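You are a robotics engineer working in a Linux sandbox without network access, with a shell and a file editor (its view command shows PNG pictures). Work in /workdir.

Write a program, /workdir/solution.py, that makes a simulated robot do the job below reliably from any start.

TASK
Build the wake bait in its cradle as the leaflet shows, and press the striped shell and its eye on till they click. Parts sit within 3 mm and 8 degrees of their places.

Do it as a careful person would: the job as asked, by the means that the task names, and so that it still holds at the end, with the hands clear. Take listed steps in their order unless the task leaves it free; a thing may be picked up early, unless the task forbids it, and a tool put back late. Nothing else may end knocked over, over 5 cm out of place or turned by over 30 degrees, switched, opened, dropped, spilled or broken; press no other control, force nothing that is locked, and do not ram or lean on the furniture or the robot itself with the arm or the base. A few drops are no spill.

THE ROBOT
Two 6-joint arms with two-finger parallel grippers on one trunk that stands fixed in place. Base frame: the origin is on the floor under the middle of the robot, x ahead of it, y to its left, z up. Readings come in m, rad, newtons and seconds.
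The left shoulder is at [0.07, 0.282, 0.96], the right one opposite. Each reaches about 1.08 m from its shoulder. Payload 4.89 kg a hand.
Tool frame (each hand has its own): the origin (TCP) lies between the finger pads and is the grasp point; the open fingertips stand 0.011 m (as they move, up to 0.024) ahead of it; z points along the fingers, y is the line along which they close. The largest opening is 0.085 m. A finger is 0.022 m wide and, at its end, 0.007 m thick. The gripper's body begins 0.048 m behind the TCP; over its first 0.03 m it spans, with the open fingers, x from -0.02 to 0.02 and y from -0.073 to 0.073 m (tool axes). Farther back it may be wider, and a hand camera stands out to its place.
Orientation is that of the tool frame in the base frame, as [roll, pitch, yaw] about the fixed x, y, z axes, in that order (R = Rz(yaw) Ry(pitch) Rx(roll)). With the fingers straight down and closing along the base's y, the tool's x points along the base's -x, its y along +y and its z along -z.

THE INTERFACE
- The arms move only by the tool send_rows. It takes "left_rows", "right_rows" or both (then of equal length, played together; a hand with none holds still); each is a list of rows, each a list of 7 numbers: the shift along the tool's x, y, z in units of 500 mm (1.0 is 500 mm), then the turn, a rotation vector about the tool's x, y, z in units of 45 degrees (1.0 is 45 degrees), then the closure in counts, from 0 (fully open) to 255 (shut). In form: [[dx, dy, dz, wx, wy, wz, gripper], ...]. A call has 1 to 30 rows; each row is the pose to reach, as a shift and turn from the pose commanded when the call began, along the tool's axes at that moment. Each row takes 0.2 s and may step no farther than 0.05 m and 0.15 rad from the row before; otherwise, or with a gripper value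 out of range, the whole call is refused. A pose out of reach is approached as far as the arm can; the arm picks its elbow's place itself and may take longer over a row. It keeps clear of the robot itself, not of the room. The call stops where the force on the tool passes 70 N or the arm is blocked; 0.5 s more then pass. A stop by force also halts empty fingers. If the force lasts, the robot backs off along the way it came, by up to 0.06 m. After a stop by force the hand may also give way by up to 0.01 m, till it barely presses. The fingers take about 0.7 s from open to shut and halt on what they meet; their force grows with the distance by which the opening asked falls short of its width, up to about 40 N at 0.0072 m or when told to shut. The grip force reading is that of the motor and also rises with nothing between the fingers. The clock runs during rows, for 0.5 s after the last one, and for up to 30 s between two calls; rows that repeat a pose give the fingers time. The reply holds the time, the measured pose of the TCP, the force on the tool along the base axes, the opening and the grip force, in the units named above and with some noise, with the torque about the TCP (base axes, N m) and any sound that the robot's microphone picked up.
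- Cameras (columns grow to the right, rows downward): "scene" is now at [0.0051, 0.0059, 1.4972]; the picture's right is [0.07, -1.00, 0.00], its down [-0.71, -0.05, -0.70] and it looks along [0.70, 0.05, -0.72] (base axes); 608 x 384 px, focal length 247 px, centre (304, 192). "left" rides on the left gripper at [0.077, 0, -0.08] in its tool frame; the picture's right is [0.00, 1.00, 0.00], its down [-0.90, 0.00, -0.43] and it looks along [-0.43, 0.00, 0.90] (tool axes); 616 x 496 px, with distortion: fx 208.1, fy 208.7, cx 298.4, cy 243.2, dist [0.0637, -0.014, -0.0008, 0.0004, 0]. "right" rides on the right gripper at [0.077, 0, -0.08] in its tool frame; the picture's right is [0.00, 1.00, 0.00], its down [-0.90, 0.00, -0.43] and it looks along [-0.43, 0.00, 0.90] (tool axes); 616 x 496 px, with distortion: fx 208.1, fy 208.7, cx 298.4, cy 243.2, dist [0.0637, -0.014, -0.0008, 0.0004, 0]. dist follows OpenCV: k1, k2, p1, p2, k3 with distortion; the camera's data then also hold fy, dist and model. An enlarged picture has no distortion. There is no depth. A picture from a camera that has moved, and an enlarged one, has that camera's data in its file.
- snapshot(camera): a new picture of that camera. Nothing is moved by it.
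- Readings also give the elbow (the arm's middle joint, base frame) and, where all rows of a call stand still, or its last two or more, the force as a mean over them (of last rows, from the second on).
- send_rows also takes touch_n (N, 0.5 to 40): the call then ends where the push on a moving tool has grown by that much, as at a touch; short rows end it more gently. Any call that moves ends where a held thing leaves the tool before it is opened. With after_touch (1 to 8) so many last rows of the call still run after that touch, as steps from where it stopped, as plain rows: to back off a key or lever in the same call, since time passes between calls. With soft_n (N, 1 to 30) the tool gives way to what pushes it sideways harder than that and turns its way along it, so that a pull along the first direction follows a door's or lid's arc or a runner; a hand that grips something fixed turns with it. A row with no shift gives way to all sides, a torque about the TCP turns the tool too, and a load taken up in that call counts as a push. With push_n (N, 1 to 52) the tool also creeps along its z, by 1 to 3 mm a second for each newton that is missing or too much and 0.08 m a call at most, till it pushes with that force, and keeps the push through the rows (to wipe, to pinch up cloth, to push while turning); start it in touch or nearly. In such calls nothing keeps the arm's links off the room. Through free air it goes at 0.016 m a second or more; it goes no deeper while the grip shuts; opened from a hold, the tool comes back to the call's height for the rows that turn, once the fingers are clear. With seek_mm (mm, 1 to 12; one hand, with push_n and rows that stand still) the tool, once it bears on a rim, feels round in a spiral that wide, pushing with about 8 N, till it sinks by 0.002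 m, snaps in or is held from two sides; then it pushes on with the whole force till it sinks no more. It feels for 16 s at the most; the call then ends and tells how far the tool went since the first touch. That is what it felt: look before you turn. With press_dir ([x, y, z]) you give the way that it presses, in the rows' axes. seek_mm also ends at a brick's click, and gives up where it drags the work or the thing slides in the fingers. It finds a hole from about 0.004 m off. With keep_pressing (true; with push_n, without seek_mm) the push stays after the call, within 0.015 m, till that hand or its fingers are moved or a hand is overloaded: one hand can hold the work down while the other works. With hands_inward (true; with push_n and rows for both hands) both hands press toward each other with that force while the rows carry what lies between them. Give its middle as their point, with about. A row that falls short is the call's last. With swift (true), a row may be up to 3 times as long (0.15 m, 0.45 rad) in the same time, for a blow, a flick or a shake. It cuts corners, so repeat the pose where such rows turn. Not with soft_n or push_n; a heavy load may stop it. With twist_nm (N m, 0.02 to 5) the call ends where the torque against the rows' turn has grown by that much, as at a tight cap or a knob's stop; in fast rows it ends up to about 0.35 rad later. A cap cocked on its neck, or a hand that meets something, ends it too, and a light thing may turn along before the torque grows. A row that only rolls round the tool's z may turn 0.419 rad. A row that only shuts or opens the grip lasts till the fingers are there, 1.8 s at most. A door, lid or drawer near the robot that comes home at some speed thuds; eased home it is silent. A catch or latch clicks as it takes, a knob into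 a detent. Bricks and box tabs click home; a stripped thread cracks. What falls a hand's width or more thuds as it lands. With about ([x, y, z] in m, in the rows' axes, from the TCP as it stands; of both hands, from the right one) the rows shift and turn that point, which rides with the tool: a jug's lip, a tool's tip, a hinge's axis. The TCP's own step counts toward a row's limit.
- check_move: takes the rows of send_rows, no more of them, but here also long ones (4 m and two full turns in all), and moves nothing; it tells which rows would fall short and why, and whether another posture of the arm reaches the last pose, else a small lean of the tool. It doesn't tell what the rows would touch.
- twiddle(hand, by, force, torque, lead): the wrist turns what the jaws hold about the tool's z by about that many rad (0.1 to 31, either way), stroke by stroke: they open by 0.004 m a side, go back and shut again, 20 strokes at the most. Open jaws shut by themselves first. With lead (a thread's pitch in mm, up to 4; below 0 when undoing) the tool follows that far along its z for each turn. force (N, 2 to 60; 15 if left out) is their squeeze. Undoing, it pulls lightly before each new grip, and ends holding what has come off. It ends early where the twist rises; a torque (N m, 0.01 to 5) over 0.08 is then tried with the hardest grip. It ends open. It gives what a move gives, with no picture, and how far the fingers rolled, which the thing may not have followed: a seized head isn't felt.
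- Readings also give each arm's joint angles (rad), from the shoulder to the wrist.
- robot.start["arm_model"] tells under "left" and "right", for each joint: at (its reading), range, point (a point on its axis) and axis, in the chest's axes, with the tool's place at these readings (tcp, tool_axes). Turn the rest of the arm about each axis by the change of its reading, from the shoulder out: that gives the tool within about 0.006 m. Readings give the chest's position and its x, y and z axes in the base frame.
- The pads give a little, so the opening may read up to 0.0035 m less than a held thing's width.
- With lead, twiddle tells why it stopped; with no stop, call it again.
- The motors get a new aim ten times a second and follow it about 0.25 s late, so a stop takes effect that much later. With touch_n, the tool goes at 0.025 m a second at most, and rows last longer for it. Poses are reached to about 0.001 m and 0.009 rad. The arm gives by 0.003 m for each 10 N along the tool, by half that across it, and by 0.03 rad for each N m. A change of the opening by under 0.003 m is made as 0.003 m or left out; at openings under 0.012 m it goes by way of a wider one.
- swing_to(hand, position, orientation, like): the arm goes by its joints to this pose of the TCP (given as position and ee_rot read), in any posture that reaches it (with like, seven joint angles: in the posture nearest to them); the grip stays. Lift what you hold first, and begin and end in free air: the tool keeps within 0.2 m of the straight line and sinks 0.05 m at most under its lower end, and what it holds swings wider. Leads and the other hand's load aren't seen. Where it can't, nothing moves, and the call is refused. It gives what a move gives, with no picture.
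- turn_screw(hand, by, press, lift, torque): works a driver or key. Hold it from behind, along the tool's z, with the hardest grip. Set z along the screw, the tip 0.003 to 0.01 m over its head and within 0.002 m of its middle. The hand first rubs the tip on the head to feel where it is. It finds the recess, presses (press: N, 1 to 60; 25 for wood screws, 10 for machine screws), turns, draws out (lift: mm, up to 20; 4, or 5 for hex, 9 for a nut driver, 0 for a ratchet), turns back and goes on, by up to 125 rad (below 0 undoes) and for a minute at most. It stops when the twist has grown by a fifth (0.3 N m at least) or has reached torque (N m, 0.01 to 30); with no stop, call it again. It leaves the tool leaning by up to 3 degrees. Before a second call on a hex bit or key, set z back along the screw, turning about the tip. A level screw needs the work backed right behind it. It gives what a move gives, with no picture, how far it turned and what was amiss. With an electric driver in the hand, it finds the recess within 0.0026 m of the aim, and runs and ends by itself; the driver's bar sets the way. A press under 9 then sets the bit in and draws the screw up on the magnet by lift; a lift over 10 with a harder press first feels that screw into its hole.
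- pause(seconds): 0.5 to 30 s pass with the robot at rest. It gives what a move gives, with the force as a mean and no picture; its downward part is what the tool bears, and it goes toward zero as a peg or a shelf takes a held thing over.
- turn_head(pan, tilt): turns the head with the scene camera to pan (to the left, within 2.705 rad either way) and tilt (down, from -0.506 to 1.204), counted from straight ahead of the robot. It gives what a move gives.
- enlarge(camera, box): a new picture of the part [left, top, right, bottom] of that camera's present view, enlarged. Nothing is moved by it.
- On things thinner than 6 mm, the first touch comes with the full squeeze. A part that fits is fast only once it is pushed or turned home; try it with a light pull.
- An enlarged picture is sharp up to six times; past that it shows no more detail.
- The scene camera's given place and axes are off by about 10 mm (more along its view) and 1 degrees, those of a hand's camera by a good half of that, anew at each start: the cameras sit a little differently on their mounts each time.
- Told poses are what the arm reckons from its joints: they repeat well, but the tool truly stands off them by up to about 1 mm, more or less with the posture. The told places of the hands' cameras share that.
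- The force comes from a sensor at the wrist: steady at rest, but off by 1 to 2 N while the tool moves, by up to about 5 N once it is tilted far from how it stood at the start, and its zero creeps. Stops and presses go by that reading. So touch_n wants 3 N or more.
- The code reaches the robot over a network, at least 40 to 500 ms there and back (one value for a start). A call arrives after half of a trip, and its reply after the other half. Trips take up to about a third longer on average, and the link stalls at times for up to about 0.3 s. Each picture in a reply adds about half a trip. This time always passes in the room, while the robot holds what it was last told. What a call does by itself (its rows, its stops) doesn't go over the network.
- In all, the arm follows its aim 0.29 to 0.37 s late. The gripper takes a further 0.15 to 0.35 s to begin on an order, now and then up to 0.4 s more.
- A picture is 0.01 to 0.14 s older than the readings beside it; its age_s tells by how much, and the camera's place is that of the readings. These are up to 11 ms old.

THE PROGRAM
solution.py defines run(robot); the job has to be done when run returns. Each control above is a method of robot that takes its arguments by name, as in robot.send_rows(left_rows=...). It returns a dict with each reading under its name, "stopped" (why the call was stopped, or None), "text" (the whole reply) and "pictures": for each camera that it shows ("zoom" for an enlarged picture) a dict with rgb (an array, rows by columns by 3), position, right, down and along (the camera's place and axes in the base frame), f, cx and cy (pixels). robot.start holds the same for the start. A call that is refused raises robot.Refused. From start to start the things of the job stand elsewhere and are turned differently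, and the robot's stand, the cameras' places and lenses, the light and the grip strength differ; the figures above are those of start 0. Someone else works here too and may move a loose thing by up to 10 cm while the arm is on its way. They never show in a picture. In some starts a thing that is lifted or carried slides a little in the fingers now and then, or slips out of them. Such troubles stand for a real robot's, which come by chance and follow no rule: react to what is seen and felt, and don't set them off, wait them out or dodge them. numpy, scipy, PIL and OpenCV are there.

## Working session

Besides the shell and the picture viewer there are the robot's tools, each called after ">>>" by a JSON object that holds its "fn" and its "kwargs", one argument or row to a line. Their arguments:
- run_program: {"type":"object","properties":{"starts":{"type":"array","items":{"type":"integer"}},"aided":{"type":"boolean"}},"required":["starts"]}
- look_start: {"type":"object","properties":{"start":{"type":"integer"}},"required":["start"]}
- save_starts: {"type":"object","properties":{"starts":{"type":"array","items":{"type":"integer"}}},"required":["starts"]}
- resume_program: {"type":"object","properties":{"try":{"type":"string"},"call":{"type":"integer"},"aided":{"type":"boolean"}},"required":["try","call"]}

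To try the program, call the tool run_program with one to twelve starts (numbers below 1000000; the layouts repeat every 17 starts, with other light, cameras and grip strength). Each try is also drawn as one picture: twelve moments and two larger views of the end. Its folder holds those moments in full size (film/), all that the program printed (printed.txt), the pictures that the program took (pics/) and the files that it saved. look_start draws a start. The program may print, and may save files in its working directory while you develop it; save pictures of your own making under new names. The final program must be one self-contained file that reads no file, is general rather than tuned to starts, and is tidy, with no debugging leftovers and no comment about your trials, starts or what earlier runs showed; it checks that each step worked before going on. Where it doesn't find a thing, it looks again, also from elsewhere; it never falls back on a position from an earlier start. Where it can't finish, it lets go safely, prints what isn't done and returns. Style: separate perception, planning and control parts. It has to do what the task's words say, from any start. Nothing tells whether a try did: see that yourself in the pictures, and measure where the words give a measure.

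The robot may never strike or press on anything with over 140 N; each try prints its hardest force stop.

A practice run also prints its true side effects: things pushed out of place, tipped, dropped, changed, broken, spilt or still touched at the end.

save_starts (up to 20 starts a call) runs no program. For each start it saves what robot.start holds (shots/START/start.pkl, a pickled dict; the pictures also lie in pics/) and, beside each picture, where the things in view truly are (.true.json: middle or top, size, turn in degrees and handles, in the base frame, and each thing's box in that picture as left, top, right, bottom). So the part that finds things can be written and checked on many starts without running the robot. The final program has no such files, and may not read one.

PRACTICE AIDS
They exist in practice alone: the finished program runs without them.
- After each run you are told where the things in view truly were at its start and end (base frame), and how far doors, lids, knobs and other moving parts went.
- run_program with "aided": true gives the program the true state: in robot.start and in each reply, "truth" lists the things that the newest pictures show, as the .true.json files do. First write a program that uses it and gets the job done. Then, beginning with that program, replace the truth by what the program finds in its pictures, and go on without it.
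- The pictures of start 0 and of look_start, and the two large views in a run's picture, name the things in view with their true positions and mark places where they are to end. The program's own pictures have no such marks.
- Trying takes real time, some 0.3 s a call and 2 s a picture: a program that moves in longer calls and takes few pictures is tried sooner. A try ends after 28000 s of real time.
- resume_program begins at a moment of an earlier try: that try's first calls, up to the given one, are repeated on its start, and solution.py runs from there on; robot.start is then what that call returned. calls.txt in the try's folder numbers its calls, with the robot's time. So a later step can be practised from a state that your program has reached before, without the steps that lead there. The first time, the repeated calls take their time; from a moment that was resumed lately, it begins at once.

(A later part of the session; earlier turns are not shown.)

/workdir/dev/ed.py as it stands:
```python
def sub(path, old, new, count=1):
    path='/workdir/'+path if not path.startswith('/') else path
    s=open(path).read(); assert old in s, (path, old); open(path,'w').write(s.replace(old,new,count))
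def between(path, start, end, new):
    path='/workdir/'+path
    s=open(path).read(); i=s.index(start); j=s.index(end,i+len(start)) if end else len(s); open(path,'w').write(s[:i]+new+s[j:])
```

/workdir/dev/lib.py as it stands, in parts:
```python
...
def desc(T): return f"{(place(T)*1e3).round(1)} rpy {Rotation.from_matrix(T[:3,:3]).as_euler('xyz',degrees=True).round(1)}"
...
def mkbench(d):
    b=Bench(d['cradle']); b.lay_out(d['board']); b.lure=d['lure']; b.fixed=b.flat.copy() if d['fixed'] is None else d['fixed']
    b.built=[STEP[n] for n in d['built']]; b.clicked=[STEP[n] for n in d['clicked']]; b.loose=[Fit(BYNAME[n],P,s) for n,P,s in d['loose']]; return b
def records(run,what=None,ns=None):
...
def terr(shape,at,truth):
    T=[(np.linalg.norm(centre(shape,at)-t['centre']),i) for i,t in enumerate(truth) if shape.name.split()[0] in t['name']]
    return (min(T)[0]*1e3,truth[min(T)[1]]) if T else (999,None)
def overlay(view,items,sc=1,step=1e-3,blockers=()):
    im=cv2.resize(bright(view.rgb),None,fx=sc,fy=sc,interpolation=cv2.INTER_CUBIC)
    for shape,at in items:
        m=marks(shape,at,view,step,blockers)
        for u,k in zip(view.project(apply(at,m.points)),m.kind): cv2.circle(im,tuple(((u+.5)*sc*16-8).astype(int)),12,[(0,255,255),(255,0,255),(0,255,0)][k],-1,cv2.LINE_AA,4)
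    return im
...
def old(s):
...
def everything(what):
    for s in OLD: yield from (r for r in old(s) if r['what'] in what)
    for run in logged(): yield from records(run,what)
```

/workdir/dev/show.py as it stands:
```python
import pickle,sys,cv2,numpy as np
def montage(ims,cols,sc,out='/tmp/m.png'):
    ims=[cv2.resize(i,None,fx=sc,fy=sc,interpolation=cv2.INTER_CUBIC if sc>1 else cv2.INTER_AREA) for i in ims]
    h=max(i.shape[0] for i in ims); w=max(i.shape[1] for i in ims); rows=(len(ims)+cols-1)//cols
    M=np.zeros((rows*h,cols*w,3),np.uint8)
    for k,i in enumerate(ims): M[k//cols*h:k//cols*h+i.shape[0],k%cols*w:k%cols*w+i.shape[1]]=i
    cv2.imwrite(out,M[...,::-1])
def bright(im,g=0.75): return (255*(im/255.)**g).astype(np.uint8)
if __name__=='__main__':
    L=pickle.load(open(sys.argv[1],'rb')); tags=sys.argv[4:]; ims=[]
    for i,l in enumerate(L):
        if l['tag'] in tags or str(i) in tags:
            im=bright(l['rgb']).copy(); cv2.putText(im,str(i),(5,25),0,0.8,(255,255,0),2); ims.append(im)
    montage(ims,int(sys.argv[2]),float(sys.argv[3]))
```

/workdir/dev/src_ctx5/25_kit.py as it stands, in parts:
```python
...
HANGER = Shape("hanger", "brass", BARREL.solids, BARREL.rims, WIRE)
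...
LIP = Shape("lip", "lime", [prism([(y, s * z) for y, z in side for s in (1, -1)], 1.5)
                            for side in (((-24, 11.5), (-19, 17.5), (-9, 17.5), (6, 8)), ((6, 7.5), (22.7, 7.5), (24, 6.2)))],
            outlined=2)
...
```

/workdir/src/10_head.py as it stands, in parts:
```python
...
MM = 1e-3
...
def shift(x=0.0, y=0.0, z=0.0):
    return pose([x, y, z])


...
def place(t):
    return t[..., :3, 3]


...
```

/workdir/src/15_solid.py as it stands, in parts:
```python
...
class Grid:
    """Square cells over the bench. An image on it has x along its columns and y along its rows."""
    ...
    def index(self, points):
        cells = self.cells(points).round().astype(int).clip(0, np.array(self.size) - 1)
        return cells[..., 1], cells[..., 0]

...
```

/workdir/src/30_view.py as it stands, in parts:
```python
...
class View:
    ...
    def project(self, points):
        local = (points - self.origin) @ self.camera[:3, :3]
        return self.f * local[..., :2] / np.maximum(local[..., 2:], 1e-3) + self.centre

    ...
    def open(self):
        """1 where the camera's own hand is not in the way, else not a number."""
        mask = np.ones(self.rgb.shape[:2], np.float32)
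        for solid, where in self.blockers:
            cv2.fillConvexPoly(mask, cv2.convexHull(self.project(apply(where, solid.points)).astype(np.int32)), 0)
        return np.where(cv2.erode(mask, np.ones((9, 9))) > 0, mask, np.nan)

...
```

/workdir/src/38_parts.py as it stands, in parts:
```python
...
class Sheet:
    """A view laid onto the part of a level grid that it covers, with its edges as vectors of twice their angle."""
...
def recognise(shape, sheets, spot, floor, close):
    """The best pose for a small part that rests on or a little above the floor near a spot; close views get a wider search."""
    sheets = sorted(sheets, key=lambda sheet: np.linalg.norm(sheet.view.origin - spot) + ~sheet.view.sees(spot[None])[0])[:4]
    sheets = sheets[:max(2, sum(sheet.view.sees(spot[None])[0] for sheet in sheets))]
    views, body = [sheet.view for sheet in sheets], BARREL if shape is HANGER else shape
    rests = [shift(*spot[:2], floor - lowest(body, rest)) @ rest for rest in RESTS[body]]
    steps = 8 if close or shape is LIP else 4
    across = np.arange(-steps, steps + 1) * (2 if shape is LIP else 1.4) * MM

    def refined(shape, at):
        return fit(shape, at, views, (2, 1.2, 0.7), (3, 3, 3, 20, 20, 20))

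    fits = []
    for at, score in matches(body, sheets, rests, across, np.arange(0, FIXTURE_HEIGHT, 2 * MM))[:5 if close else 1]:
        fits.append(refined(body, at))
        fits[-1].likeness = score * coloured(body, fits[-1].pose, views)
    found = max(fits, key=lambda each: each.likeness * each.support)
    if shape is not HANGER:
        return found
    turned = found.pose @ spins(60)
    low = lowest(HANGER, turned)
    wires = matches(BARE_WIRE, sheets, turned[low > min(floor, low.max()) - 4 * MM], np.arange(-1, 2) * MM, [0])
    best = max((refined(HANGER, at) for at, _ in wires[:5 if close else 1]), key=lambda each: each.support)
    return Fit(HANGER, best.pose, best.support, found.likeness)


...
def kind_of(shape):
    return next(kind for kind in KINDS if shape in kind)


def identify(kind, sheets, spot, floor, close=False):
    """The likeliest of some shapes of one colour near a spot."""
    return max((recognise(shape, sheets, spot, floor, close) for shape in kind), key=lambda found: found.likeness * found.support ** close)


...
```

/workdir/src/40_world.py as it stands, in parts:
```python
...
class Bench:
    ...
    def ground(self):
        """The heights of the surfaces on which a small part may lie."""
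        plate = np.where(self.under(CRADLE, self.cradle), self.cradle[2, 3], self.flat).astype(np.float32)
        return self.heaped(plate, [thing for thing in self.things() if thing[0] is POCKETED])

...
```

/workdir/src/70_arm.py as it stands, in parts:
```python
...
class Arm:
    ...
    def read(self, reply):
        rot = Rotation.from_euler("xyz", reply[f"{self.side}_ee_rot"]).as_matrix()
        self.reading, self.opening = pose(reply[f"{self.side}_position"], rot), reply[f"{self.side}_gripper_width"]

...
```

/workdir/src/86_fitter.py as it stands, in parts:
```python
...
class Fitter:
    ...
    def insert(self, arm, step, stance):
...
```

```bash
cd /workdir; grep -h "jaws" runs/027_start*/trace.txt runs/026_start1/trace.txt | awk '{print $(NF-2), $NF}' | sort -n | uniq -c | awk '{printf "%s:%s->%s  ", $1,$2,$3}'; echo; sed -n 1,400p runs/027_start4/trace.txt | cut -c1-200 | sed -n 60,215p
```

```text
1:-2.1->2.8  2:-2.1->3.2  1:-0.4->4.9  6:0.0->0.0  13:4.5->10.0  4:4.5->9.9  12:5.4->10.8  2:5.4->4.8  4:5.4->5.3  1:5.4->5.5  3:5.4->6.0  1:5.4->6.4  1:7.0->5.9  1:7.0->6.4  1:7.0->7.6  13:8.3->14.0  5:14.0->13.5  10:14.0->13.6  2:14.0->14.0  2:14.0->14.4  1:14.8->14.9  1:15.0->14.3  2:15.0->14.4  2:15.0->14.5  2:15.0->14.8  4:15.0->14.9  1:16.0->15.6  1:17.0->16.3  3:17.0->16.8  5:17.0->17.3  4:18.0->17.5  4:18.0->17.6  4:18.0->18.4  1:20.0->19.7  2:21.0->20.4  3:21.0->20.5  3:21.0->20.7  5:21.0->20.8  3:21.0->21.2  1:21.0->21.3  4:21.0->21.6  12:22.0->21.6  4:22.0->22.1  3:22.0->22.3  2:22.0->22.4  1:24.0->23.5  1:25.0->24.3  2:25.0->24.4  8:25.0->24.8  2:25.0->25.6  1:43.8->51.6  2:45.2->51.6  4:45.2->52.4  1:55.4->55.6  5:56.8->56.4  1:56.8->56.8  1:62.4->62.9  1:63.8->63.6  2:63.8->64.3  2:63.8->64.4  1:63.8->64.5  1:70.0->70.4  
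[ 194    52]    jaws 4.5 -> 9.9
[ 196    52]    in hand hanger 0.95 [-6.2  0.3 25.5] rpy [179.7   0.6  90. ] change [-0.09  0.29 -0.08] [-0.6 -0.3  0. ] TRUE e0.5 t0
[ 196    52]    plan from_hand 0 route[L put(lean 0/0 yaw 0 w10 o14)]
[ 196    52] insert left <nose hanger> (lean 0/0 yaw 0 w10 o14)
[ 198    52]    in hand hanger 0.94 [-6.2  0.3 25.5] rpy [179.5   0.6  89.9] change [ 0.01  0.01 -0.04] [-0.1 -0.2 -0.1] TRUE e0.7 t1
[ 199    52]    fit refit_base pocketed shell 0.97 moved [-0.7  0.8  0.7] rpy [2.  0.  0.2] 
[ 203    52]    lower touch False F [0.1, -0.3, 0.3] part-seat [0.   0.01 0.34]
[ 204    52]    jaws 14.0 -> 13.6
[ 206    52]    fit sits hanger 0.91 moved [-0.3 -0.  -0.2] rpy [ 0.1  0.5 -0. ] TRUE e0.9 t2
[ 206    52] BUILT nose hanger
[ 206    53]    plan from_bench hanger@[877.  55. 757.] (0.26 route[L pick(lean 0/0 yaw -76 w10 o21) put(lean -1/0 yaw 0 w10 o14)])
[ 206    53] pick left hanger@[877.  55. 757.] (lean 0/0 yaw -76 w10 o21)
[ 208    53]    jaws 21.0 -> 20.7
[ 209    53]    fit approach hanger 0.88 moved [ 0.53  0.27 -0.27] TRUE e1.3 t0
[ 212    53]    jaws 4.5 -> 9.9
[ 214    53]    in hand hanger 0.88 [-0.   0.1 26.9] rpy [-179.    -0.4   -1.3] change [0.03 0.09 0.03] [ 1.  -0.4 -1.3] TRUE e1.3 t1
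[ 214    53]    plan from_hand 0 route[L put(lean -1/1 yaw 0 w10 o14)]
[ 214    53] insert left <front belly hanger> (lean -1/1 yaw 0 w10 o14)
[ 216    53]    in hand hanger 0.94 [-0.   0.1 26.8] rpy [-179.    -0.4   -0.7] change [-0.01  0.06 -0.02] [-0.  -0.   0.6] TRUE e1.4 t2
[ 217    53]    fit refit_base pocketed shell 0.97 moved [-0.1 -0.1  0.4] rpy [ 1.9 -0.2 -0.1] 
[ 220    53]    lower touch False F [0.0, 0.0, 0.0] part-seat [-0.52  0.09 -0.41]
[ 221    53]    jaws 14.0 -> 13.6
[ 223    54]    fit sits hanger 0.78 moved [-0.1 -0.  -0.7] rpy [ 0.2 -0.3 -0.2] TRUE e1.3 t2
[ 223    54] BUILT front belly hanger
[ 223    54]    plan from_bench hanger@[ 723. -178.  759.] (0.99 route[R pick(lean 9/-4 yaw -72 w10 o21) put(lean -1/0 yaw -29 w10 o14)])
[ 223    54] pick right hanger@[ 723. -178.  759.] (lean 9/-4 yaw -72 w10 o21)
[ 226    54]    jaws 21.0 -> 21.2
[ 227    54]    fit approach hanger 0.89 moved [ 0.36 -0.42  0.08] TRUE e0.7 t10
[ 230    54]    jaws 4.5 -> 9.9
[ 232    54]    in hand hanger 0.87 [ 5.8 -0.3 26.4] rpy [-176.3   -0.3  -29.5] change [ 0.14 -0.31  0.13] [ 3.1 -2.1  0.5] TRUE e0.8 t11
[ 232    54]    plan from_hand 1 route[R put(lean 0/3 yaw -29 w10 o14)]
[ 232    54] insert right <rear belly hanger> (lean 0/3 yaw -29 w10 o14)
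[ 234    55]    in hand hanger 0.90 [ 5.8 -0.4 26.4] rpy [-175.6    0.   -29.1] change [-0.01 -0.14  0.01] [ 0.8 -0.1  0.4] TRUE e1.3 t2
[ 235    55]    fit refit_base pocketed shell 0.96 moved [ 0.9 -0.   0.4] rpy [ 1.9 -0.1  0.3] 
[ 239    55]    lower touch False F [0.4, -0.3, -0.1] part-seat [0.06 0.3  0.04]
[ 240    55]    jaws 14.0 -> 13.6
[ 242    55]    fit sits hanger 0.74 moved [-0.9 -0.3 -0.2] rpy [ 0.1 -0.1  1.7] TRUE e0.8 t2
[ 242    55] BUILT rear belly hanger
[ 242    55]    plan from_bench hanger@[822. -70. 759.] (2.55 route[R pick(lean 18/7 yaw -75 w10 o21) put(lean 30/1 yaw -118 w10 o14)])
[ 242    55] pick right hanger@[822. -70. 759.] (lean 18/7 yaw -75 w10 o21)
[ 244    55]    jaws 21.0 -> 20.7
[ 245    55]    fit approach hanger 0.99 moved [ 0.71 -0.7   0.12] TRUE e0.7 t15
[ 248    55]    jaws 4.5 -> 9.9
[ 250    55]    in hand hanger 0.92 [-10.1   0.1  25.6] rpy [162.3  27.  145.7] change [-0.02  0.08 -0.  ] [ 0.4 -1.9  0.1] TRUE e1.2 t15
[ 250    55]    plan from_hand 1 route[R put(lean 32/2 yaw -118 w10 o14)]
[ 250    55] insert right <tail hanger> (lean 32/2 yaw -118 w10 o14)
[ 252    56]    in hand hanger 0.88 [-10.1   0.4  25.6] rpy [163.6  27.9 145.3] change [-0.02  0.28 -0.  ] [-1.5 -0.1 -1. ] TRUE e2.1 t2
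[ 253    56]    fit refit_base pocketed shell 0.99 moved [0.3 0.4 0.1] rpy [ 0.1 -0.   0.2] 
[ 257    56]    lower touch True F [0.7, -0.5, -0.4] part-seat [ 0.21 -0.2   4.88]
[ 258    56]    jaws 14.0 -> 13.6
[ 260    56]    fit sits hanger 0.71 moved [-0.6 -0.2  0.5] rpy [ 0.3 -0.5  0.2] TRUE e1.3 t2
[ 260    56] BUILT tail hanger
[ 260    56]    plan from_bench slug@[755. 346. 758.] (0.16 route[L pick(lean 0/0 yaw 88 w11 o22) put(lean 0/0 yaw -104 w11 o15)])
[ 260    56] pick left slug@[755. 346. 758.] (lean 0/0 yaw 88 w11 o22)
[ 263    57]    jaws 22.0 -> 21.6
[ 264    57]    fit approach slug 0.87 moved [-0.59 -0.29 -0.12] TRUE e1.4 t0
[ 267    57]    jaws 5.4 -> 10.8
[ 269    57]    in hand slug 0.94 [-0.6  0.2 26.5] rpy [-179.6    0.3  -90. ] change [-0.21  0.19 -0.12] [ 0.3 -0.4  0. ] TRUE e1.1 t0
[ 269    57]    plan from_hand 0 route[L put(lean 0/0 yaw 75 w11 o15)]
[ 269    57] insert left <front slug> (lean 0/0 yaw 75 w11 o15)
[ 270    57]    STOPPED stopped in row 7 (left hand): the held thing left the tool; the commanded pose is now the measured one
[ 270    57] !! insert Slip a part slipped out of the left hand
[ 270    57] write_off left
[ 270    57] find_again slug@[768. 205. 757.]
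[ 277    58]    fit confirm slug 0.14 moved [ 0.2 -1.3  0.5] rpy [-1.9  0.1 -0. ] false
[ 277    58]    close [768. 205. 757.] slug 0.02/0.20=0.004 [766.  200.7 765.3] rpy [92.  75.  84.3] false
[ 277    58] take_stock
[ 309    62]    large cradle 0.91 [785.   75.8 762.1] rpy [-0.3  0.  90.2]
[ 309    62]    large striped shell 0.96 [958.2 -95.8 746.8] rpy [ -0.2  -0.  106.2]
[ 309    83]    hints e0.55 b0.53 b0.49 l0.44 b0.43 s0.36 s0.32 s0.32 s0.30 b0.30 b0.21 b0.20 s0.18 b0.18 b0.15 l0.14 b0.14 b0.12 l0.12 b0.12 b0.10
[ 315    84]    close [688.  76. 757.] slug 0.36/0.47=0.172 [686.9  71.7 754.1] rpy [89.3  6.4  0. ] false
[ 321    85]    close [689. 116. 753.] slug 0.32/0.53=0.172 [687.1 112.5 753.1] rpy [87.2  5.8 -1. ] false
[ 321    85]    missing [] rss 477
[ 321    86]    plan from_bench slug@[692. 295. 758.] (0.17 route[L pick(lean 0/0 yaw 33 w11 o22) put(lean 0/0 yaw -104 w11 o15)])
[ 321    86] pick left slug@[692. 295. 758.] (lean 0/0 yaw 33 w11 o22)
[ 324    86]    jaws 22.0 -> 22.3
[ 325    86]    fit approach slug 0.79 moved [-0.67  0.36 -0.14] TRUE e0.9 t0
[ 328    86]    jaws 5.4 -> 10.8
[ 330    86]    in hand slug 0.93 [ 0.1  0.3 26.4] rpy [-179.6    0.  -150. ] change [0.25 0.28 0.13] [-0.4 -0.2 -0. ] TRUE e0.8 t1
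[ 330    86]    plan from_hand 0 route[L put(lean 0/0 yaw -89 w11 o15)]
[ 330    86] insert left <front slug> (lean 0/0 yaw -89 w11 o15)
[ 332    86]    in hand slug 0.92 [ 0.1  0.3 26.4] rpy [-179.4    0.2 -150. ] change [-0.01 -0.02  0.03] [-0.  -0.2 -0. ] TRUE e0.5 t1
[ 333    86]    fit refit_base pocketed shell 0.99 moved [-0.3  0.4  0.7] rpy [ 1.6  0.1 -0.2] 
[ 337    86]    lower touch False F [-0.1, -0.1, 1.9] part-seat [ 0.01 -0.2  -0.32]
[ 338    86]    jaws 15.0 -> 14.5
[ 340    86]    fit sits slug 0.89 moved [ 0.2  0.1 -0.2] rpy [-0.1  0.3  0.1] TRUE e0.7 t2
[ 340    86] BUILT front slug
[ 340    89]    plan from_bench slug@[687.  72. 754.] (4.41 route[L pick(lean 0/6 yaw 90 w11 o22) HANDOVER])
[ 340    91]    plan from_bench slug@[687. 113. 753.] (4.55 route[L pick(lean 2/5 yaw 89 w11 o22) HANDOVER])
[ 340    91] pick left slug@[687.  72. 754.] (lean 0/6 yaw 90 w11 o22)
[ 343    91]    jaws 22.0 -> 21.6
[ 344    91]    fit approach slug 0.43 moved [-0.46  0.54  0.02] false
[ 347    91]    jaws 5.4 -> 5.3
[ 349    91]    in hand slug 0.14 [-11.9   0.   23.6] rpy [-89.7  -0.  -90. ] change [0.07 0.02 0.06] [-0.  -0.3  0. ] false
[ 349    91] !! pick Surprise the slug is not to be seen in the left hand
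[ 349    91] set_down left
[ 352    92]    lower touch False F [-0.7, 0.1, 2.7] part-seat [-17.73 116.28 -35.47]
[ 353    92]    jaws 17.0 -> 17.3
[ 354    92] take_stock
[ 387    95]    large cradle 0.87 [785.   74.5 763.3] rpy [  0.2   0.3 -89.8]
[ 387    96]    large striped shell 0.95 [958.1 -95.9 747.3] rpy [ -0.2  -0.2 106.2]
[ 387   119]    hints e0.55 b0.49 b0.46 b0.42 l0.42 s0.37 s0.33 s0.29 s0.28 b0.28 b0.28 s0.24 s0.23 b0.18 l0.16 b0.16 s0.15 b0.11 s0.11 l0.10
[ 393   120]    close [710. 125. 757.] slug 0.45/0.68=0.307 [709.6 124.9 757.5] rpy [-0.5 -0.2 -0.3] TRUE e1.2 t0
[ 399   121]    close [689.  72. 754.] slug 0.35/0.48=0.165 [687.2  72.  753.8] rpy [ 90.1 -17.3   0.3] false
[ 399   121]    missing [] rss 511
[ 399   121]    plan from_bench slug@[710. 125. 757.] (0.43 route[L pick(lean 0/0 yaw 0 w11 o22) put(lean 0/-1 yaw 120 w11 o15)])
[ 399   121] pick left slug@[710. 125. 757.] (lean 0/0 yaw 0 w11 o22)
[ 402   122]    jaws 22.0 -> 22.1
[ 403   122]    fit approach slug 0.91 moved [-0.11  0.73  0.4 ] TRUE e0.6 t0
[ 406   122]    jaws 5.4 -> 10.8
[ 408   122]    in hand slug 0.94 [-3.2  0.2 26.2] rpy [180.   1. 180.] change [-0.13  0.21 -0.13] [ 0. -1. -0.] TRUE e0.6 t0
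[ 408   122]    plan from_hand 0 route[L put(lean 0/-1 yaw 60 w11 o15)]
[ 408   122] insert left <middle slug> (lean 0/-1 yaw 60 w11 o15)
[ 410   122]    in hand slug 0.87 [-3.2  0.2 26.2] rpy [179.9   1.1 180. ] change [-0.01  0.01  0.01] [ 0.  -0.2  0. ] TRUE e1.4 t2
[ 411   122]    fit refit_base pocketed shell 0.94 moved [-1.1 -0.8  0.3] rpy [ 2.1 -0.3  0. ] 
[ 415   122]    lower touch False F [-0.1, -0.3, 0.3] part-seat [-0.31  0.51  0.02]
[ 416   122]    jaws 15.0 -> 14.5
[ 418   122]    fit sits slug 0.75 moved [0.1 0.  0.1] rpy [ 0.1  0.4 -0.1] TRUE e1.3 t2
[ 418   122] BUILT middle slug
[ 418   125]    plan from_bench slug@[687.  72. 754.] (3.97 route[L pick(lean 0/2 yaw -89 w11 o22) HANDOVER])
[ 418   125] pick left slug@[687.  72. 754.] (lean 0/2 yaw -89 w11 o22)
[ 421   125]    jaws 22.0 -> 21.6
[ 422   125]    fit approach slug 0.44 moved [-0.86 -0.64  0.07] false
[ 425   125]    jaws 5.4 -> 5.3
[ 427   126]    in hand slug 0.71 [-12.7   0.   21.6] rpy [-87.7  15.   90.6] change [-0.66  0.   -0.56] [-0.   2.2  0. ] false
[ 427   127]    plan from_hand 0 route[L HANDOVER]
[ 427   127] hand_over left route[L HANDOVER]
[ 429   128]    in hand slug 0.86 [-13.2   0.   20.9] rpy [-68.6  14.   95.4] change [-0.47  0.05 -0.7 ] [ 0.  18.6  0. ] false
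[ 429   129]    plan from_hand 0 route[L HANDOVER]
[ 429   129] hand_over left route[L HANDOVER]
[ 431   129]    in hand slug 0.36 [-13.6   0.   20.6] rpy [-70.2  14.1  95. ] change [-0.38 -0.04 -0.33] [ 0.  -1.6 -0. ] false
[ 432   129]    jaws 21.0 -> 20.5
[ 435   129]    fit hand_over slug 0.20 moved [-0.4  0.  -0.2] rpy [-0. -0.  0.] false
[ 439   129]    jaws 5.4 -> 5.3
[ 440   129]    jaws 21.0 -> 21.2
[ 442   129]    in hand slug 0.60 [-5.8 -0.  22.3] rpy [-179.8    0.2 -135. ] change [-5.81 -0.   -3.95] [-0.  -0.3 -0. ] false
[ 442   130]    plan from_hand 1 route[R]
[ 442   130] set_down right
[ 446   131]    lower touch False F [0.1, 0.1, 0.6] part-seat [122.41 101.85 -35.33]
[ 447   131]    jaws 17.0 -> 17.3
[ 448   131] find_again slug@[881. -72. 751.]
[ 456   131]    fit confirm slug 0.00 moved [-0.   0.1  0. ] rpy [ 0. -0.  0.] false
[ 456   132]    close [881. -72. 751.] slug 0.00/0.00=0.000 [888.4 -60.7 767.7] rpy [92.8 75.  77.8] false
[ 456   132] take_stock
[ 489   135]    large cradle 0.87 [785.1  75.7 762.2] rpy [-0.3  0.1 90.3]
[ 489   136]    large striped shell 0.95 [958.  -95.8 746.9] rpy [ -0.2  -0.  106.2]
[ 489   156]    hints e0.55 b0.50 b0.49 b0.47 b0.43 l0.35 s0.33 s0.32 s0.28 b0.26 s0.25 b0.23 b0.21 b0.15 b0.15 b0.13 l0.11
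[ 496   158]    close [ 781. -169.  764.] lip 0.43/0.70=0.304 [ 780.2 -170.8  767.5] rpy [ -0.3  -0.2 -89.6] TRUE e1.0 t0
[ 502   159]    close [783.  84. 802.] ball 0.56/0.49=0.274 [777.7  73.2 784.7] rpy [-4.4 -3.8  2.9] TRUE e2.8 t2
[ 508   160]    close [690.  77. 756.] slug 0.25/0.51=0.130 [687.1  71.2 754.5] rpy [90.4  1.8  0.3] false
[ 514   161]    close [690. 116. 753.] slug 0.22/0.46=0.102 [687.1 114.6 754. ] rpy [89.5  6.1  0.1] false
[ 520   162]    close [777.  48. 789.] slug 0.28/0.40=0.112 [778.   48.9 788.5] rpy [-0.6  4.7  1. ] false
[ 526   163]    close [688.  60. 753.] slug 0.15/0.45=0.069 [686.9  71.4 753.7] rpy [ 89.1 -17.8   0.4] false
[ 532   164]    close [779.  70. 791.] ball 0.56/0.55=0.304 [777.8  73.2 784.5] rpy [-6.5 -5.1  2.6] TRUE e2.6 t2
[ 538   165]    close [690.  40. 754.] ball 0.12/0.32=0.037 [686.2  34.3 754.2] rpy [ 1.1 -2.6 -1.6] false
[ 544   166]    close [800.  95. 800.] ball 0.47/0.26=0.122 [796.3  85.7 786.7] rpy [-0.7 -0.2 -1.8] false
```

```bash
cd /workdir; cat > /tmp/l.py <<'EOF'
exec(open('/workdir/dev/lib.py').read())
ims=[]
for r in everything(['close']):
    if r['kind'] is not LIP: continue
    b=mkbench(r['bench']); spot=r['spot']; t0=time.time()
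    f=identify((LIP,),[Sheet(v,Grid(spot,0.05,MM),spot[2]) for v in r['views']],spot,b.ground()[b.grid.index(spot)],True)
    e,t=terr(LIP,f.pose,r['truth'])
    print(r['run'],r['n'],'%.2f*%.2f'%(f.likeness,f.support),desc(f.pose),'e%.1f'%e,t and t['centre'],t and t.get('size'),'%.1fs'%(time.time()-t0),flush=True)
    if e>2.5 and e<20 or r['run']=='old0': ims+=[overlay(v,[(LIP,f.pose)]) for v in r['views']]
montage(ims,3,0.8)
EOF
python3 /tmp/l.py
```

```text
old0 1 0.42*0.59 [ 731.3 -218.4  765.5] rpy [ -0.5  -1.8 -89.3] e3.3 [0.73, -0.22, 0.768] [0.003, 0.048, 0.035] 1.3s
old2 0 0.44*0.69 [ 779.7 -220.3  768.6] rpy [ -0.   -0.4 -90. ] e0.7 [0.78, -0.22, 0.768] [0.003, 0.048, 0.035] 1.3s
old3 2 0.41*0.67 [ 730.5 -221.7  768. ] rpy [  0.4  -1.  -89.4] e1.8 [0.73, -0.22, 0.768] [0.003, 0.048, 0.035] 1.2s
old5 2 0.41*0.68 [ 780.4 -171.   768.9] rpy [ -0.    0.4 -90.6] e1.4 [0.78, -0.17, 0.768] [0.003, 0.048, 0.035] 1.3s
old6 2 0.41*0.54 [ 779.1 -219.8  770.5] rpy [ -0.5  -0.1 -90.1] e2.7 [0.78, -0.22, 0.768] [0.003, 0.048, 0.035] 1.2s
old7 0 0.43*0.67 [ 729.5 -220.   767.6] rpy [  0.4   0.3 -90.1] e0.6 [0.73, -0.22, 0.768] [0.003, 0.048, 0.035] 1.3s
old8 1 0.40*0.70 [ 779.4 -120.   768. ] rpy [  0.   -0.3 -89.6] e0.6 [0.78, -0.12, 0.768] [0.003, 0.048, 0.035] 1.3s
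old10 1 0.43*0.71 [ 729.3 -170.   768.5] rpy [  0.1   0.3 -90. ] e0.8 [0.73, -0.17, 0.768] [0.003, 0.048, 0.035] 1.3s
old11 2 0.43*0.69 [ 731.1 -170.4  768.4] rpy [  0.4   0.6 -89.6] e1.3 [0.73, -0.17, 0.768] [0.003, 0.048, 0.035] 1.3s
old13 1 0.39*0.75 [ 729.6 -220.2  767.7] rpy [ -0.1   1.6 -90.7] e0.6 [0.73, -0.22, 0.768] [0.003, 0.048, 0.035] 1.1s
old16 2 0.42*0.69 [ 828.4 -218.7  768.3] rpy [  0.1  -0.7 -90.3] e2.1 [0.83, -0.22, 0.768] [0.003, 0.048, 0.035] 1.1s
027_start10 120 0.42*0.49 [ 729.5 -170.3  772.5] rpy [ -0.   -0.1 -89.6] e4.6 [0.73, -0.17, 0.768] [0.003, 0.048, 0.035] 1.3s
027_start2 125 0.43*0.65 [ 780.1 -220.8  768.1] rpy [  0.1  -0.9 -89.8] e0.8 [0.78, -0.22, 0.768] [0.003, 0.048, 0.035] 1.3s
027_start4 170 0.43*0.59 [ 779.6 -170.7  768.9] rpy [ -0.1  -1.2 -89.5] e1.2 [0.78, -0.17, 0.768] [0.003, 0.048, 0.035] 1.2s
027_start4 496 0.43*0.70 [ 780.2 -170.8  767.5] rpy [ -0.3  -0.2 -89.6] e1.0 [0.78, -0.17, 0.768] [0.003, 0.048, 0.035] 1.2s
027_start4 731 0.44*0.71 [ 780.2 -171.   766.9] rpy [ -0.   -0.4 -89.7] e1.5 [0.78, -0.17, 0.768] [0.003, 0.048, 0.035] 1.1s
```

View /tmp/m.png

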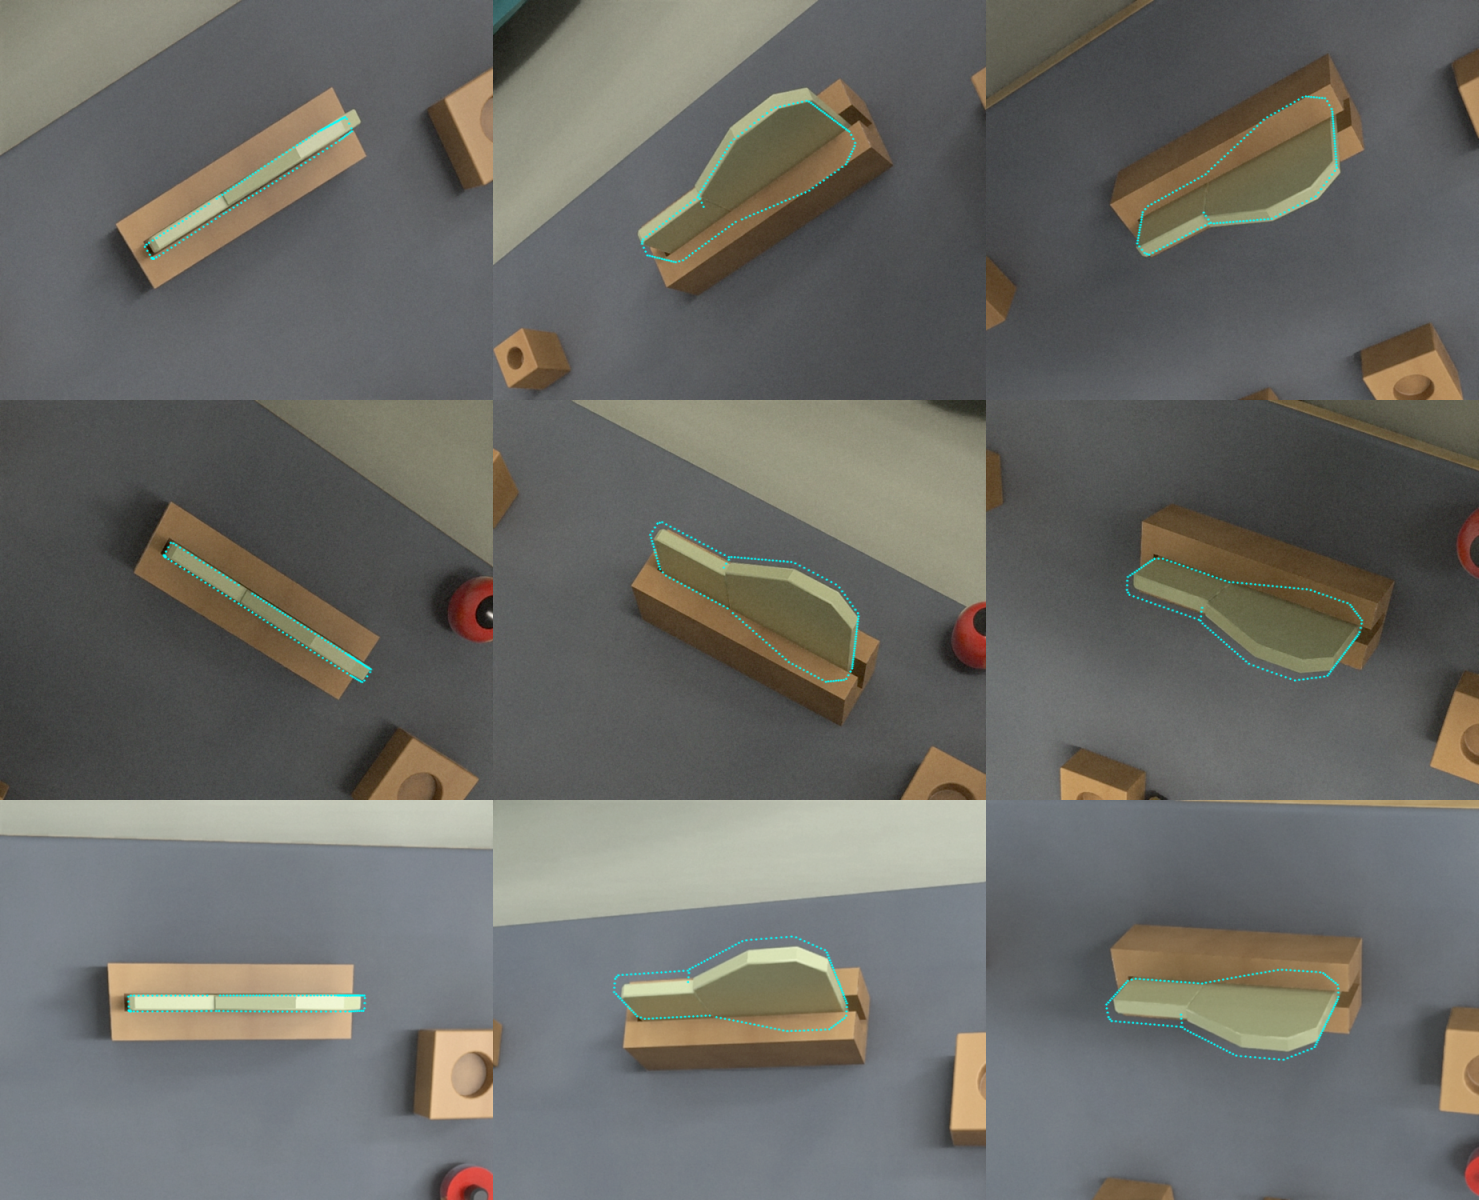

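```bash
cd /workdir; cp -r src dev/src_ctx7; cat > /tmp/e.py <<'EOF'
import sys; sys.path.insert(0,'/workdir/dev')
from ed import *
sub('src/38_parts.py','''    found = max(fits, key=lambda each: each.likeness * each.support)
    if shape is not HANGER:
        return found
''','''    found = max(fits, key=lambda each: each.likeness * each.support)
    for rise in (-4.5 * MM, -2.5 * MM, 2.5 * MM) if close else ():
        other = refined(body, shift(z=rise) @ found.pose)
        found = replace(other, likeness=found.likeness) if other.support > found.support + 0.03 else found
    if shape is not HANGER:
        return found
''')
EOF
python3 /tmp/e.py; cat > /tmp/c.py <<'EOF'
exec(open('/workdir/dev/lib.py').read())
part=int(sys.argv[1]); out=[]
for k,r in enumerate(everything(['close'])):
    if k%2!=part: continue
    b=mkbench(r['bench']); spot=r['spot']; t0=time.time()
    f=identify(kind_of(r['kind']),[Sheet(v,Grid(spot,0.05,MM),spot[2]) for v in r['views']],spot,b.ground()[b.grid.index(spot)],True)
    e,t=terr(f.shape,f.pose,r['truth'])
    print(f.shape.name,'%.2f*%.2f=%.2f'%(f.likeness,f.support,f.likeness*f.support),'e%.1f'%e,r['run'],r['n'],desc(f.pose),t and e<10 and t.get('tilt'),'%.1fs'%(time.time()-t0),flush=True)
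EOF
export OMP_NUM_THREADS=1; (python3 /tmp/c.py 0 > /tmp/c0.txt & python3 /tmp/c.py 1 > /tmp/c1.txt; wait); cat /tmp/c0.txt /tmp/c1.txt | sort -k1,1 -t' ' -k2,2 | awk '{e=substr($3,2)+0; split($2,a,/[*=]/); if (e>2.0 || a[2]<0.68 || $1=="lip") print}' | cut -c1-140; cat /tmp/c0.txt /tmp/c1.txt | wc -l
```

```text
ball 0.08*0.41=0.03 e106.1 027_start4 755 [685.9  34.2 747.4] rpy [3.2 6.  0.8] False 0.4s
ball 0.12*0.41=0.05 e104.6 027_start4 538 [686.6  34.3 750.5] rpy [-0.7 -1.2 -0.1] False 0.4s
ball 0.16*0.43=0.07 e96.1 027_start4 749 [686.6 109.8 751.5] rpy [ 8.7  3.1 -0.9] False 0.4s
ball 0.44*0.54=0.24 e21.1 027_start4 791 [796.1  84.7 781.8] rpy [ 3.1 -3.3  4.3] False 0.4s
ball 0.45*0.37=0.17 e22.6 027_start4 785 [789.1  74.4 801.7] rpy [-1.8  0.4 -1.2] False 0.4s
ball 0.45*0.38=0.17 e23.4 027_start4 550 [789.3  73.1 802.5] rpy [-0.6 -0.1 -0.3] False 0.5s
ball 0.47*0.36=0.17 e22.3 027_start4 556 [788.8  74.1 801.5] rpy [-2.9  1.1 -0.2] False 0.4s
ball 0.47*0.56=0.26 e21.1 027_start4 544 [795.8  85.2 782.6] rpy [-1.   4.8 -1.3] False 0.4s
ball 0.47*0.57=0.27 e21.7 027_start4 773 [796.6  85.1 780.9] rpy [0.9 5.5 1.3] False 0.4s
ball 0.54*0.46=0.24 e0.4 027_start4 743 [778.1  73.8 782.3] rpy [-3.9  1.9  2.5] 2 0.4s
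ball 0.54*0.51=0.27 e3.0 027_start4 670 [777.5  73.1 784.8] rpy [ 3.3 -3.   0.5] 2 0.4s
ball 0.55*0.67=0.37 e1.4 old3 6 [670.2 204.  767.5] rpy [ 0.3 -1.1 -4.6] 0 0.4s
ball 0.56*0.49=0.27 e2.8 027_start4 502 [777.7  73.2 784.7] rpy [-4.4 -3.8  2.9] 2 0.4s
ball 0.56*0.55=0.30 e2.6 027_start4 532 [777.8  73.2 784.5] rpy [-6.5 -5.1  2.6] 2 0.4s
ball 0.57*0.61=0.35 e2.4 027_start4 767 [777.7  73.3 784.3] rpy [ 10.3   8.2 -12.6] 2 0.4s
eye 0.59*0.99=0.58 e2.3 old16 3 [ 853.3 -181.5  755.9] rpy [-0.  -0.3 -1.6] 0 0.7s
hanger 0.38*0.62=0.23 e3.9 027_start2 119 [ 847.8 -204.7  760.1] rpy [ -4.5 -29.  -40.2] 18 0.8s
hanger 0.39*0.57=0.22 e3.7 old16 1 [ 882.6 -224.9  759.5] rpy [  9.3 -23.6  32.2] 16 0.7s
hanger 0.52*0.85=0.44 e2.5 old3 5 [607.4  41.5 745. ] rpy [ 91.6 -10.2 147.7] 90 0.7s
hanger 0.52*0.92=0.48 e2.5 old7 4 [826.8 -45.4 758.1] rpy [   0.1   -0.2 -116.4] 0 0.7s
hanger 0.53*0.91=0.48 e2.2 old0 4 [885.1 -35.2 758.3] rpy [  0.1   0.1 -86.6] 0 0.7s
hanger 0.53*0.94=0.50 e124.0 old16 5 [938.9 -87.9 758.5] rpy [   0.4   -0.3 -125.4] False 0.7s
hanger 0.54*0.91=0.49 e174.0 old10 5 [953.3 116.1 758.7] rpy [ -0.3  -0.1 104.8] False 0.7s
hanger 0.54*0.91=0.49 e2.5 old16 4 [ 788.1 -127.5  758.3] rpy [ 0.  -0.  34.9] 0 0.7s
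hanger 0.55*0.89=0.49 e2.2 old7 3 [ 946.9 -149.3  758.4] rpy [-0.1  0.   2.5] 0 0.7s
hanger 0.55*0.93=0.51 e2.5 old16 0 [ 932.3 -214.3  758.7] rpy [ -0.1  -0.1 -27.7] 0 0.7s
lip 0.39*0.75=0.30 e0.6 old13 1 [ 729.6 -220.2  767.7] rpy [ -0.1   1.6 -90.7] 0 1.3s
lip 0.40*0.70=0.28 e0.6 old8 1 [ 779.4 -120.   768. ] rpy [  0.   -0.3 -89.6] 0 1.4s
lip 0.41*0.70=0.29 e1.5 old3 2 [ 730.5 -221.4  767.9] rpy [  0.1   0.  -89.6] 0 1.3s
lip 0.41*0.74=0.30 e1.1 old6 2 [ 779.1 -219.9  767.3] rpy [ -0.3   0.6 -90.3] 0 1.3s
lip 0.41*0.75=0.31 e0.8 old5 2 [ 780.4 -170.7  767.9] rpy [ -0.6   0.3 -90.2] 0 1.2s
lip 0.42*0.64=0.27 e5.5 old0 1 [ 731.3 -219.2  762.7] rpy [ -1.7  -0.9 -89.9] 0 1.3s
lip 0.42*0.69=0.29 e2.1 old16 2 [ 828.4 -218.7  768.3] rpy [  0.1  -0.7 -90.3] 0 1.3s
lip 0.42*0.74=0.31 e0.3 027_start10 120 [ 730.  -170.3  768.1] rpy [ -0.2   0.1 -89.7] 0 1.4s
lip 0.43*0.66=0.28 e0.6 027_start4 170 [ 779.6 -170.4  767.8] rpy [ -0.4  -0.6 -89.5] 0 1.3s
lip 0.43*0.67=0.29 e0.6 old7 0 [ 729.5 -220.   767.6] rpy [  0.4   0.3 -90.1] 0 1.3s
lip 0.43*0.69=0.30 e1.3 old11 2 [ 731.1 -170.4  768.4] rpy [  0.4   0.6 -89.6] 0 1.3s
lip 0.43*0.70=0.30 e1.0 027_start4 496 [ 780.2 -170.8  767.5] rpy [ -0.3  -0.2 -89.6] 0 1.3s
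lip 0.43*0.71=0.31 e0.8 old10 1 [ 729.3 -170.   768.5] rpy [  0.1   0.3 -90. ] 0 1.3s
lip 0.43*0.72=0.31 e0.5 027_start2 125 [ 780.  -220.5  768.1] rpy [  0.    0.2 -90. ] 0 1.4s
lip 0.44*0.69=0.30 e0.7 old2 0 [ 779.7 -220.3  768.6] rpy [ -0.   -0.4 -90. ] 0 1.4s
lip 0.44*0.71=0.31 e1.5 027_start4 731 [ 780.2 -171.   766.9] rpy [ -0.   -0.4 -89.7] 0 1.3s
slug 0.00*0.00=0.00 e174.8 027_start4 456 [888.4 -60.7 767.7] rpy [92.8 75.  77.8] False 0.4s
slug 0.02*0.31=0.01 e70.4 027_start4 277 [765.8 200.7 763.7] rpy [90.2 74.9 90.5] False 0.4s
slug 0.15*0.45=0.07 e95.4 027_start4 526 [686.9  71.4 753.7] rpy [ 89.1 -17.8   0.4] False 0.4s
slug 0.16*0.44=0.07 e20.2 027_start4 158 [687.7 113.7 751.8] rpy [88.6  7.  -0.2] False 0.4s
slug 0.16*0.49=0.08 e95.0 027_start4 737 [687.5  70.8 753.4] rpy [ 90.6 -16.9   0.2] False 0.4s
slug 0.22*0.46=0.10 e95.6 027_start4 514 [687.1 114.6 754. ] rpy [89.5  6.1  0.1] False 0.4s
slug 0.24*0.32=0.08 e228.3 027_start4 146 [ 739.8 -128.3  758.1] rpy [ 0.1 -3.9 -4.3] False 0.4s
slug 0.24*0.45=0.11 e23.6 027_start4 152 [686.9  72.3 754.4] rpy [89.2 -8.9  0.2] False 0.5s
slug 0.25*0.51=0.13 e95.0 027_start4 508 [687.1  71.2 754.5] rpy [90.4  1.8  0.3] False 0.4s
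slug 0.28*0.40=0.11 e25.9 027_start4 520 [778.   48.9 788.5] rpy [-0.6  4.7  1. ] False 0.4s
slug 0.28*0.41=0.12 e26.1 027_start4 761 [778.   48.8 788.7] rpy [ 0.8  4.3 -4.9] False 0.4s
slug 0.30*0.51=0.15 e95.1 027_start4 779 [686.6  70.3 755.7] rpy [90.7  1.4  0.3] False 0.4s
slug 0.31*0.52=0.16 e94.8 027_start4 797 [686.7  87.5 755. ] rpy [89.4 14.1  0.1] False 0.4s
slug 0.32*0.53=0.17 e18.8 027_start4 321 [687.1 112.5 753.1] rpy [87.2  5.8 -1. ] False 0.4s
slug 0.34*0.49=0.17 e95.2 027_start4 676 [687.   71.6 754. ] rpy [ 89.9 -17.5   0.3] False 0.5s
slug 0.35*0.44=0.16 e146.7 027_start4 140 [808.5   6.7 770.1] rpy [0.7 1.7 2.7] False 0.4s
slug 0.35*0.48=0.16 e58.8 027_start4 399 [687.2  72.  753.8] rpy [ 90.1 -17.3   0.3] False 0.4s
slug 0.35*0.67=0.24 e1.6 027_start4 626 [776.9  72.9 781.4] rpy [ 0.6  2.3 -6.1] 2 0.4s
slug 0.36*0.47=0.17 e24.2 027_start4 315 [686.9  71.7 754.1] rpy [89.3  6.4  0. ] False 0.4s
slug 0.38*0.61=0.23 e101.1 027_start4 632 [786.  -26.4 773.5] rpy [ 0.4  2.7 -6.1] False 0.4s
slug 0.40*0.46=0.18 e3.5 old7 6 [631.6 121.5 757.2] rpy [-3.9  8.3 -3.2] 0 0.5s
slug 0.41*0.55=0.22 e2.6 old16 6 [750.5  -0.7 758.4] rpy [-4.2  3.3  1.2] 0 0.4s
slug 0.41*0.74=0.31 e2.2 old16 8 [750.9 236.5 758.2] rpy [-0.2 -0.   4.5] 0 0.5s
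slug 0.44*0.49=0.21 e1.5 old16 7 [754.5  80.  758. ] rpy [-2.8 -2.7 -2.2] 0 0.4s
slug 0.44*0.65=0.28 e1.0 old8 8 [800.7 421.5 744.6] rpy [89.5  7.4  1.9] 90 0.5s
slug 0.45*0.78=0.35 e2.2 old3 9 [773.7 312.5 749.7] rpy [0.3 0.1 5. ] 0 0.4s
175
```

```bash
cd /workdir; cat > /tmp/c2.py <<'EOF'
exec(open('/workdir/dev/lib.py').read())
want=[('027_start2',119),('old16',1),('old7',6),('old16',7),('027_start4',632),('old0',1)]; ims=[]
R=[]
for run,n in want:
    r=[x for x in old(int(run[3:])) if x['what']=='close' and x['n']==n][0] if run.startswith('old') else next(records(run,['close'],[n]))
    b=mkbench(r['bench']); spot=r['spot']
    f=identify(kind_of(r['kind']),[Sheet(v,Grid(spot,0.05,MM),spot[2]) for v in r['views']],spot,b.ground()[b.grid.index(spot)],True)
    for v in r['views']:
        im=overlay(v,[(f.shape,f.pose)],step=1.2e-3); u=v.project(place(f.pose)).astype(int).clip([150,150],[616-150,496-150]); ims.append(im[u[1]-150:u[1]+150,u[0]-150:u[0]+150])
montage(ims,6,1)
EOF
python3 /tmp/c2.py
```

```text
(no output)
```

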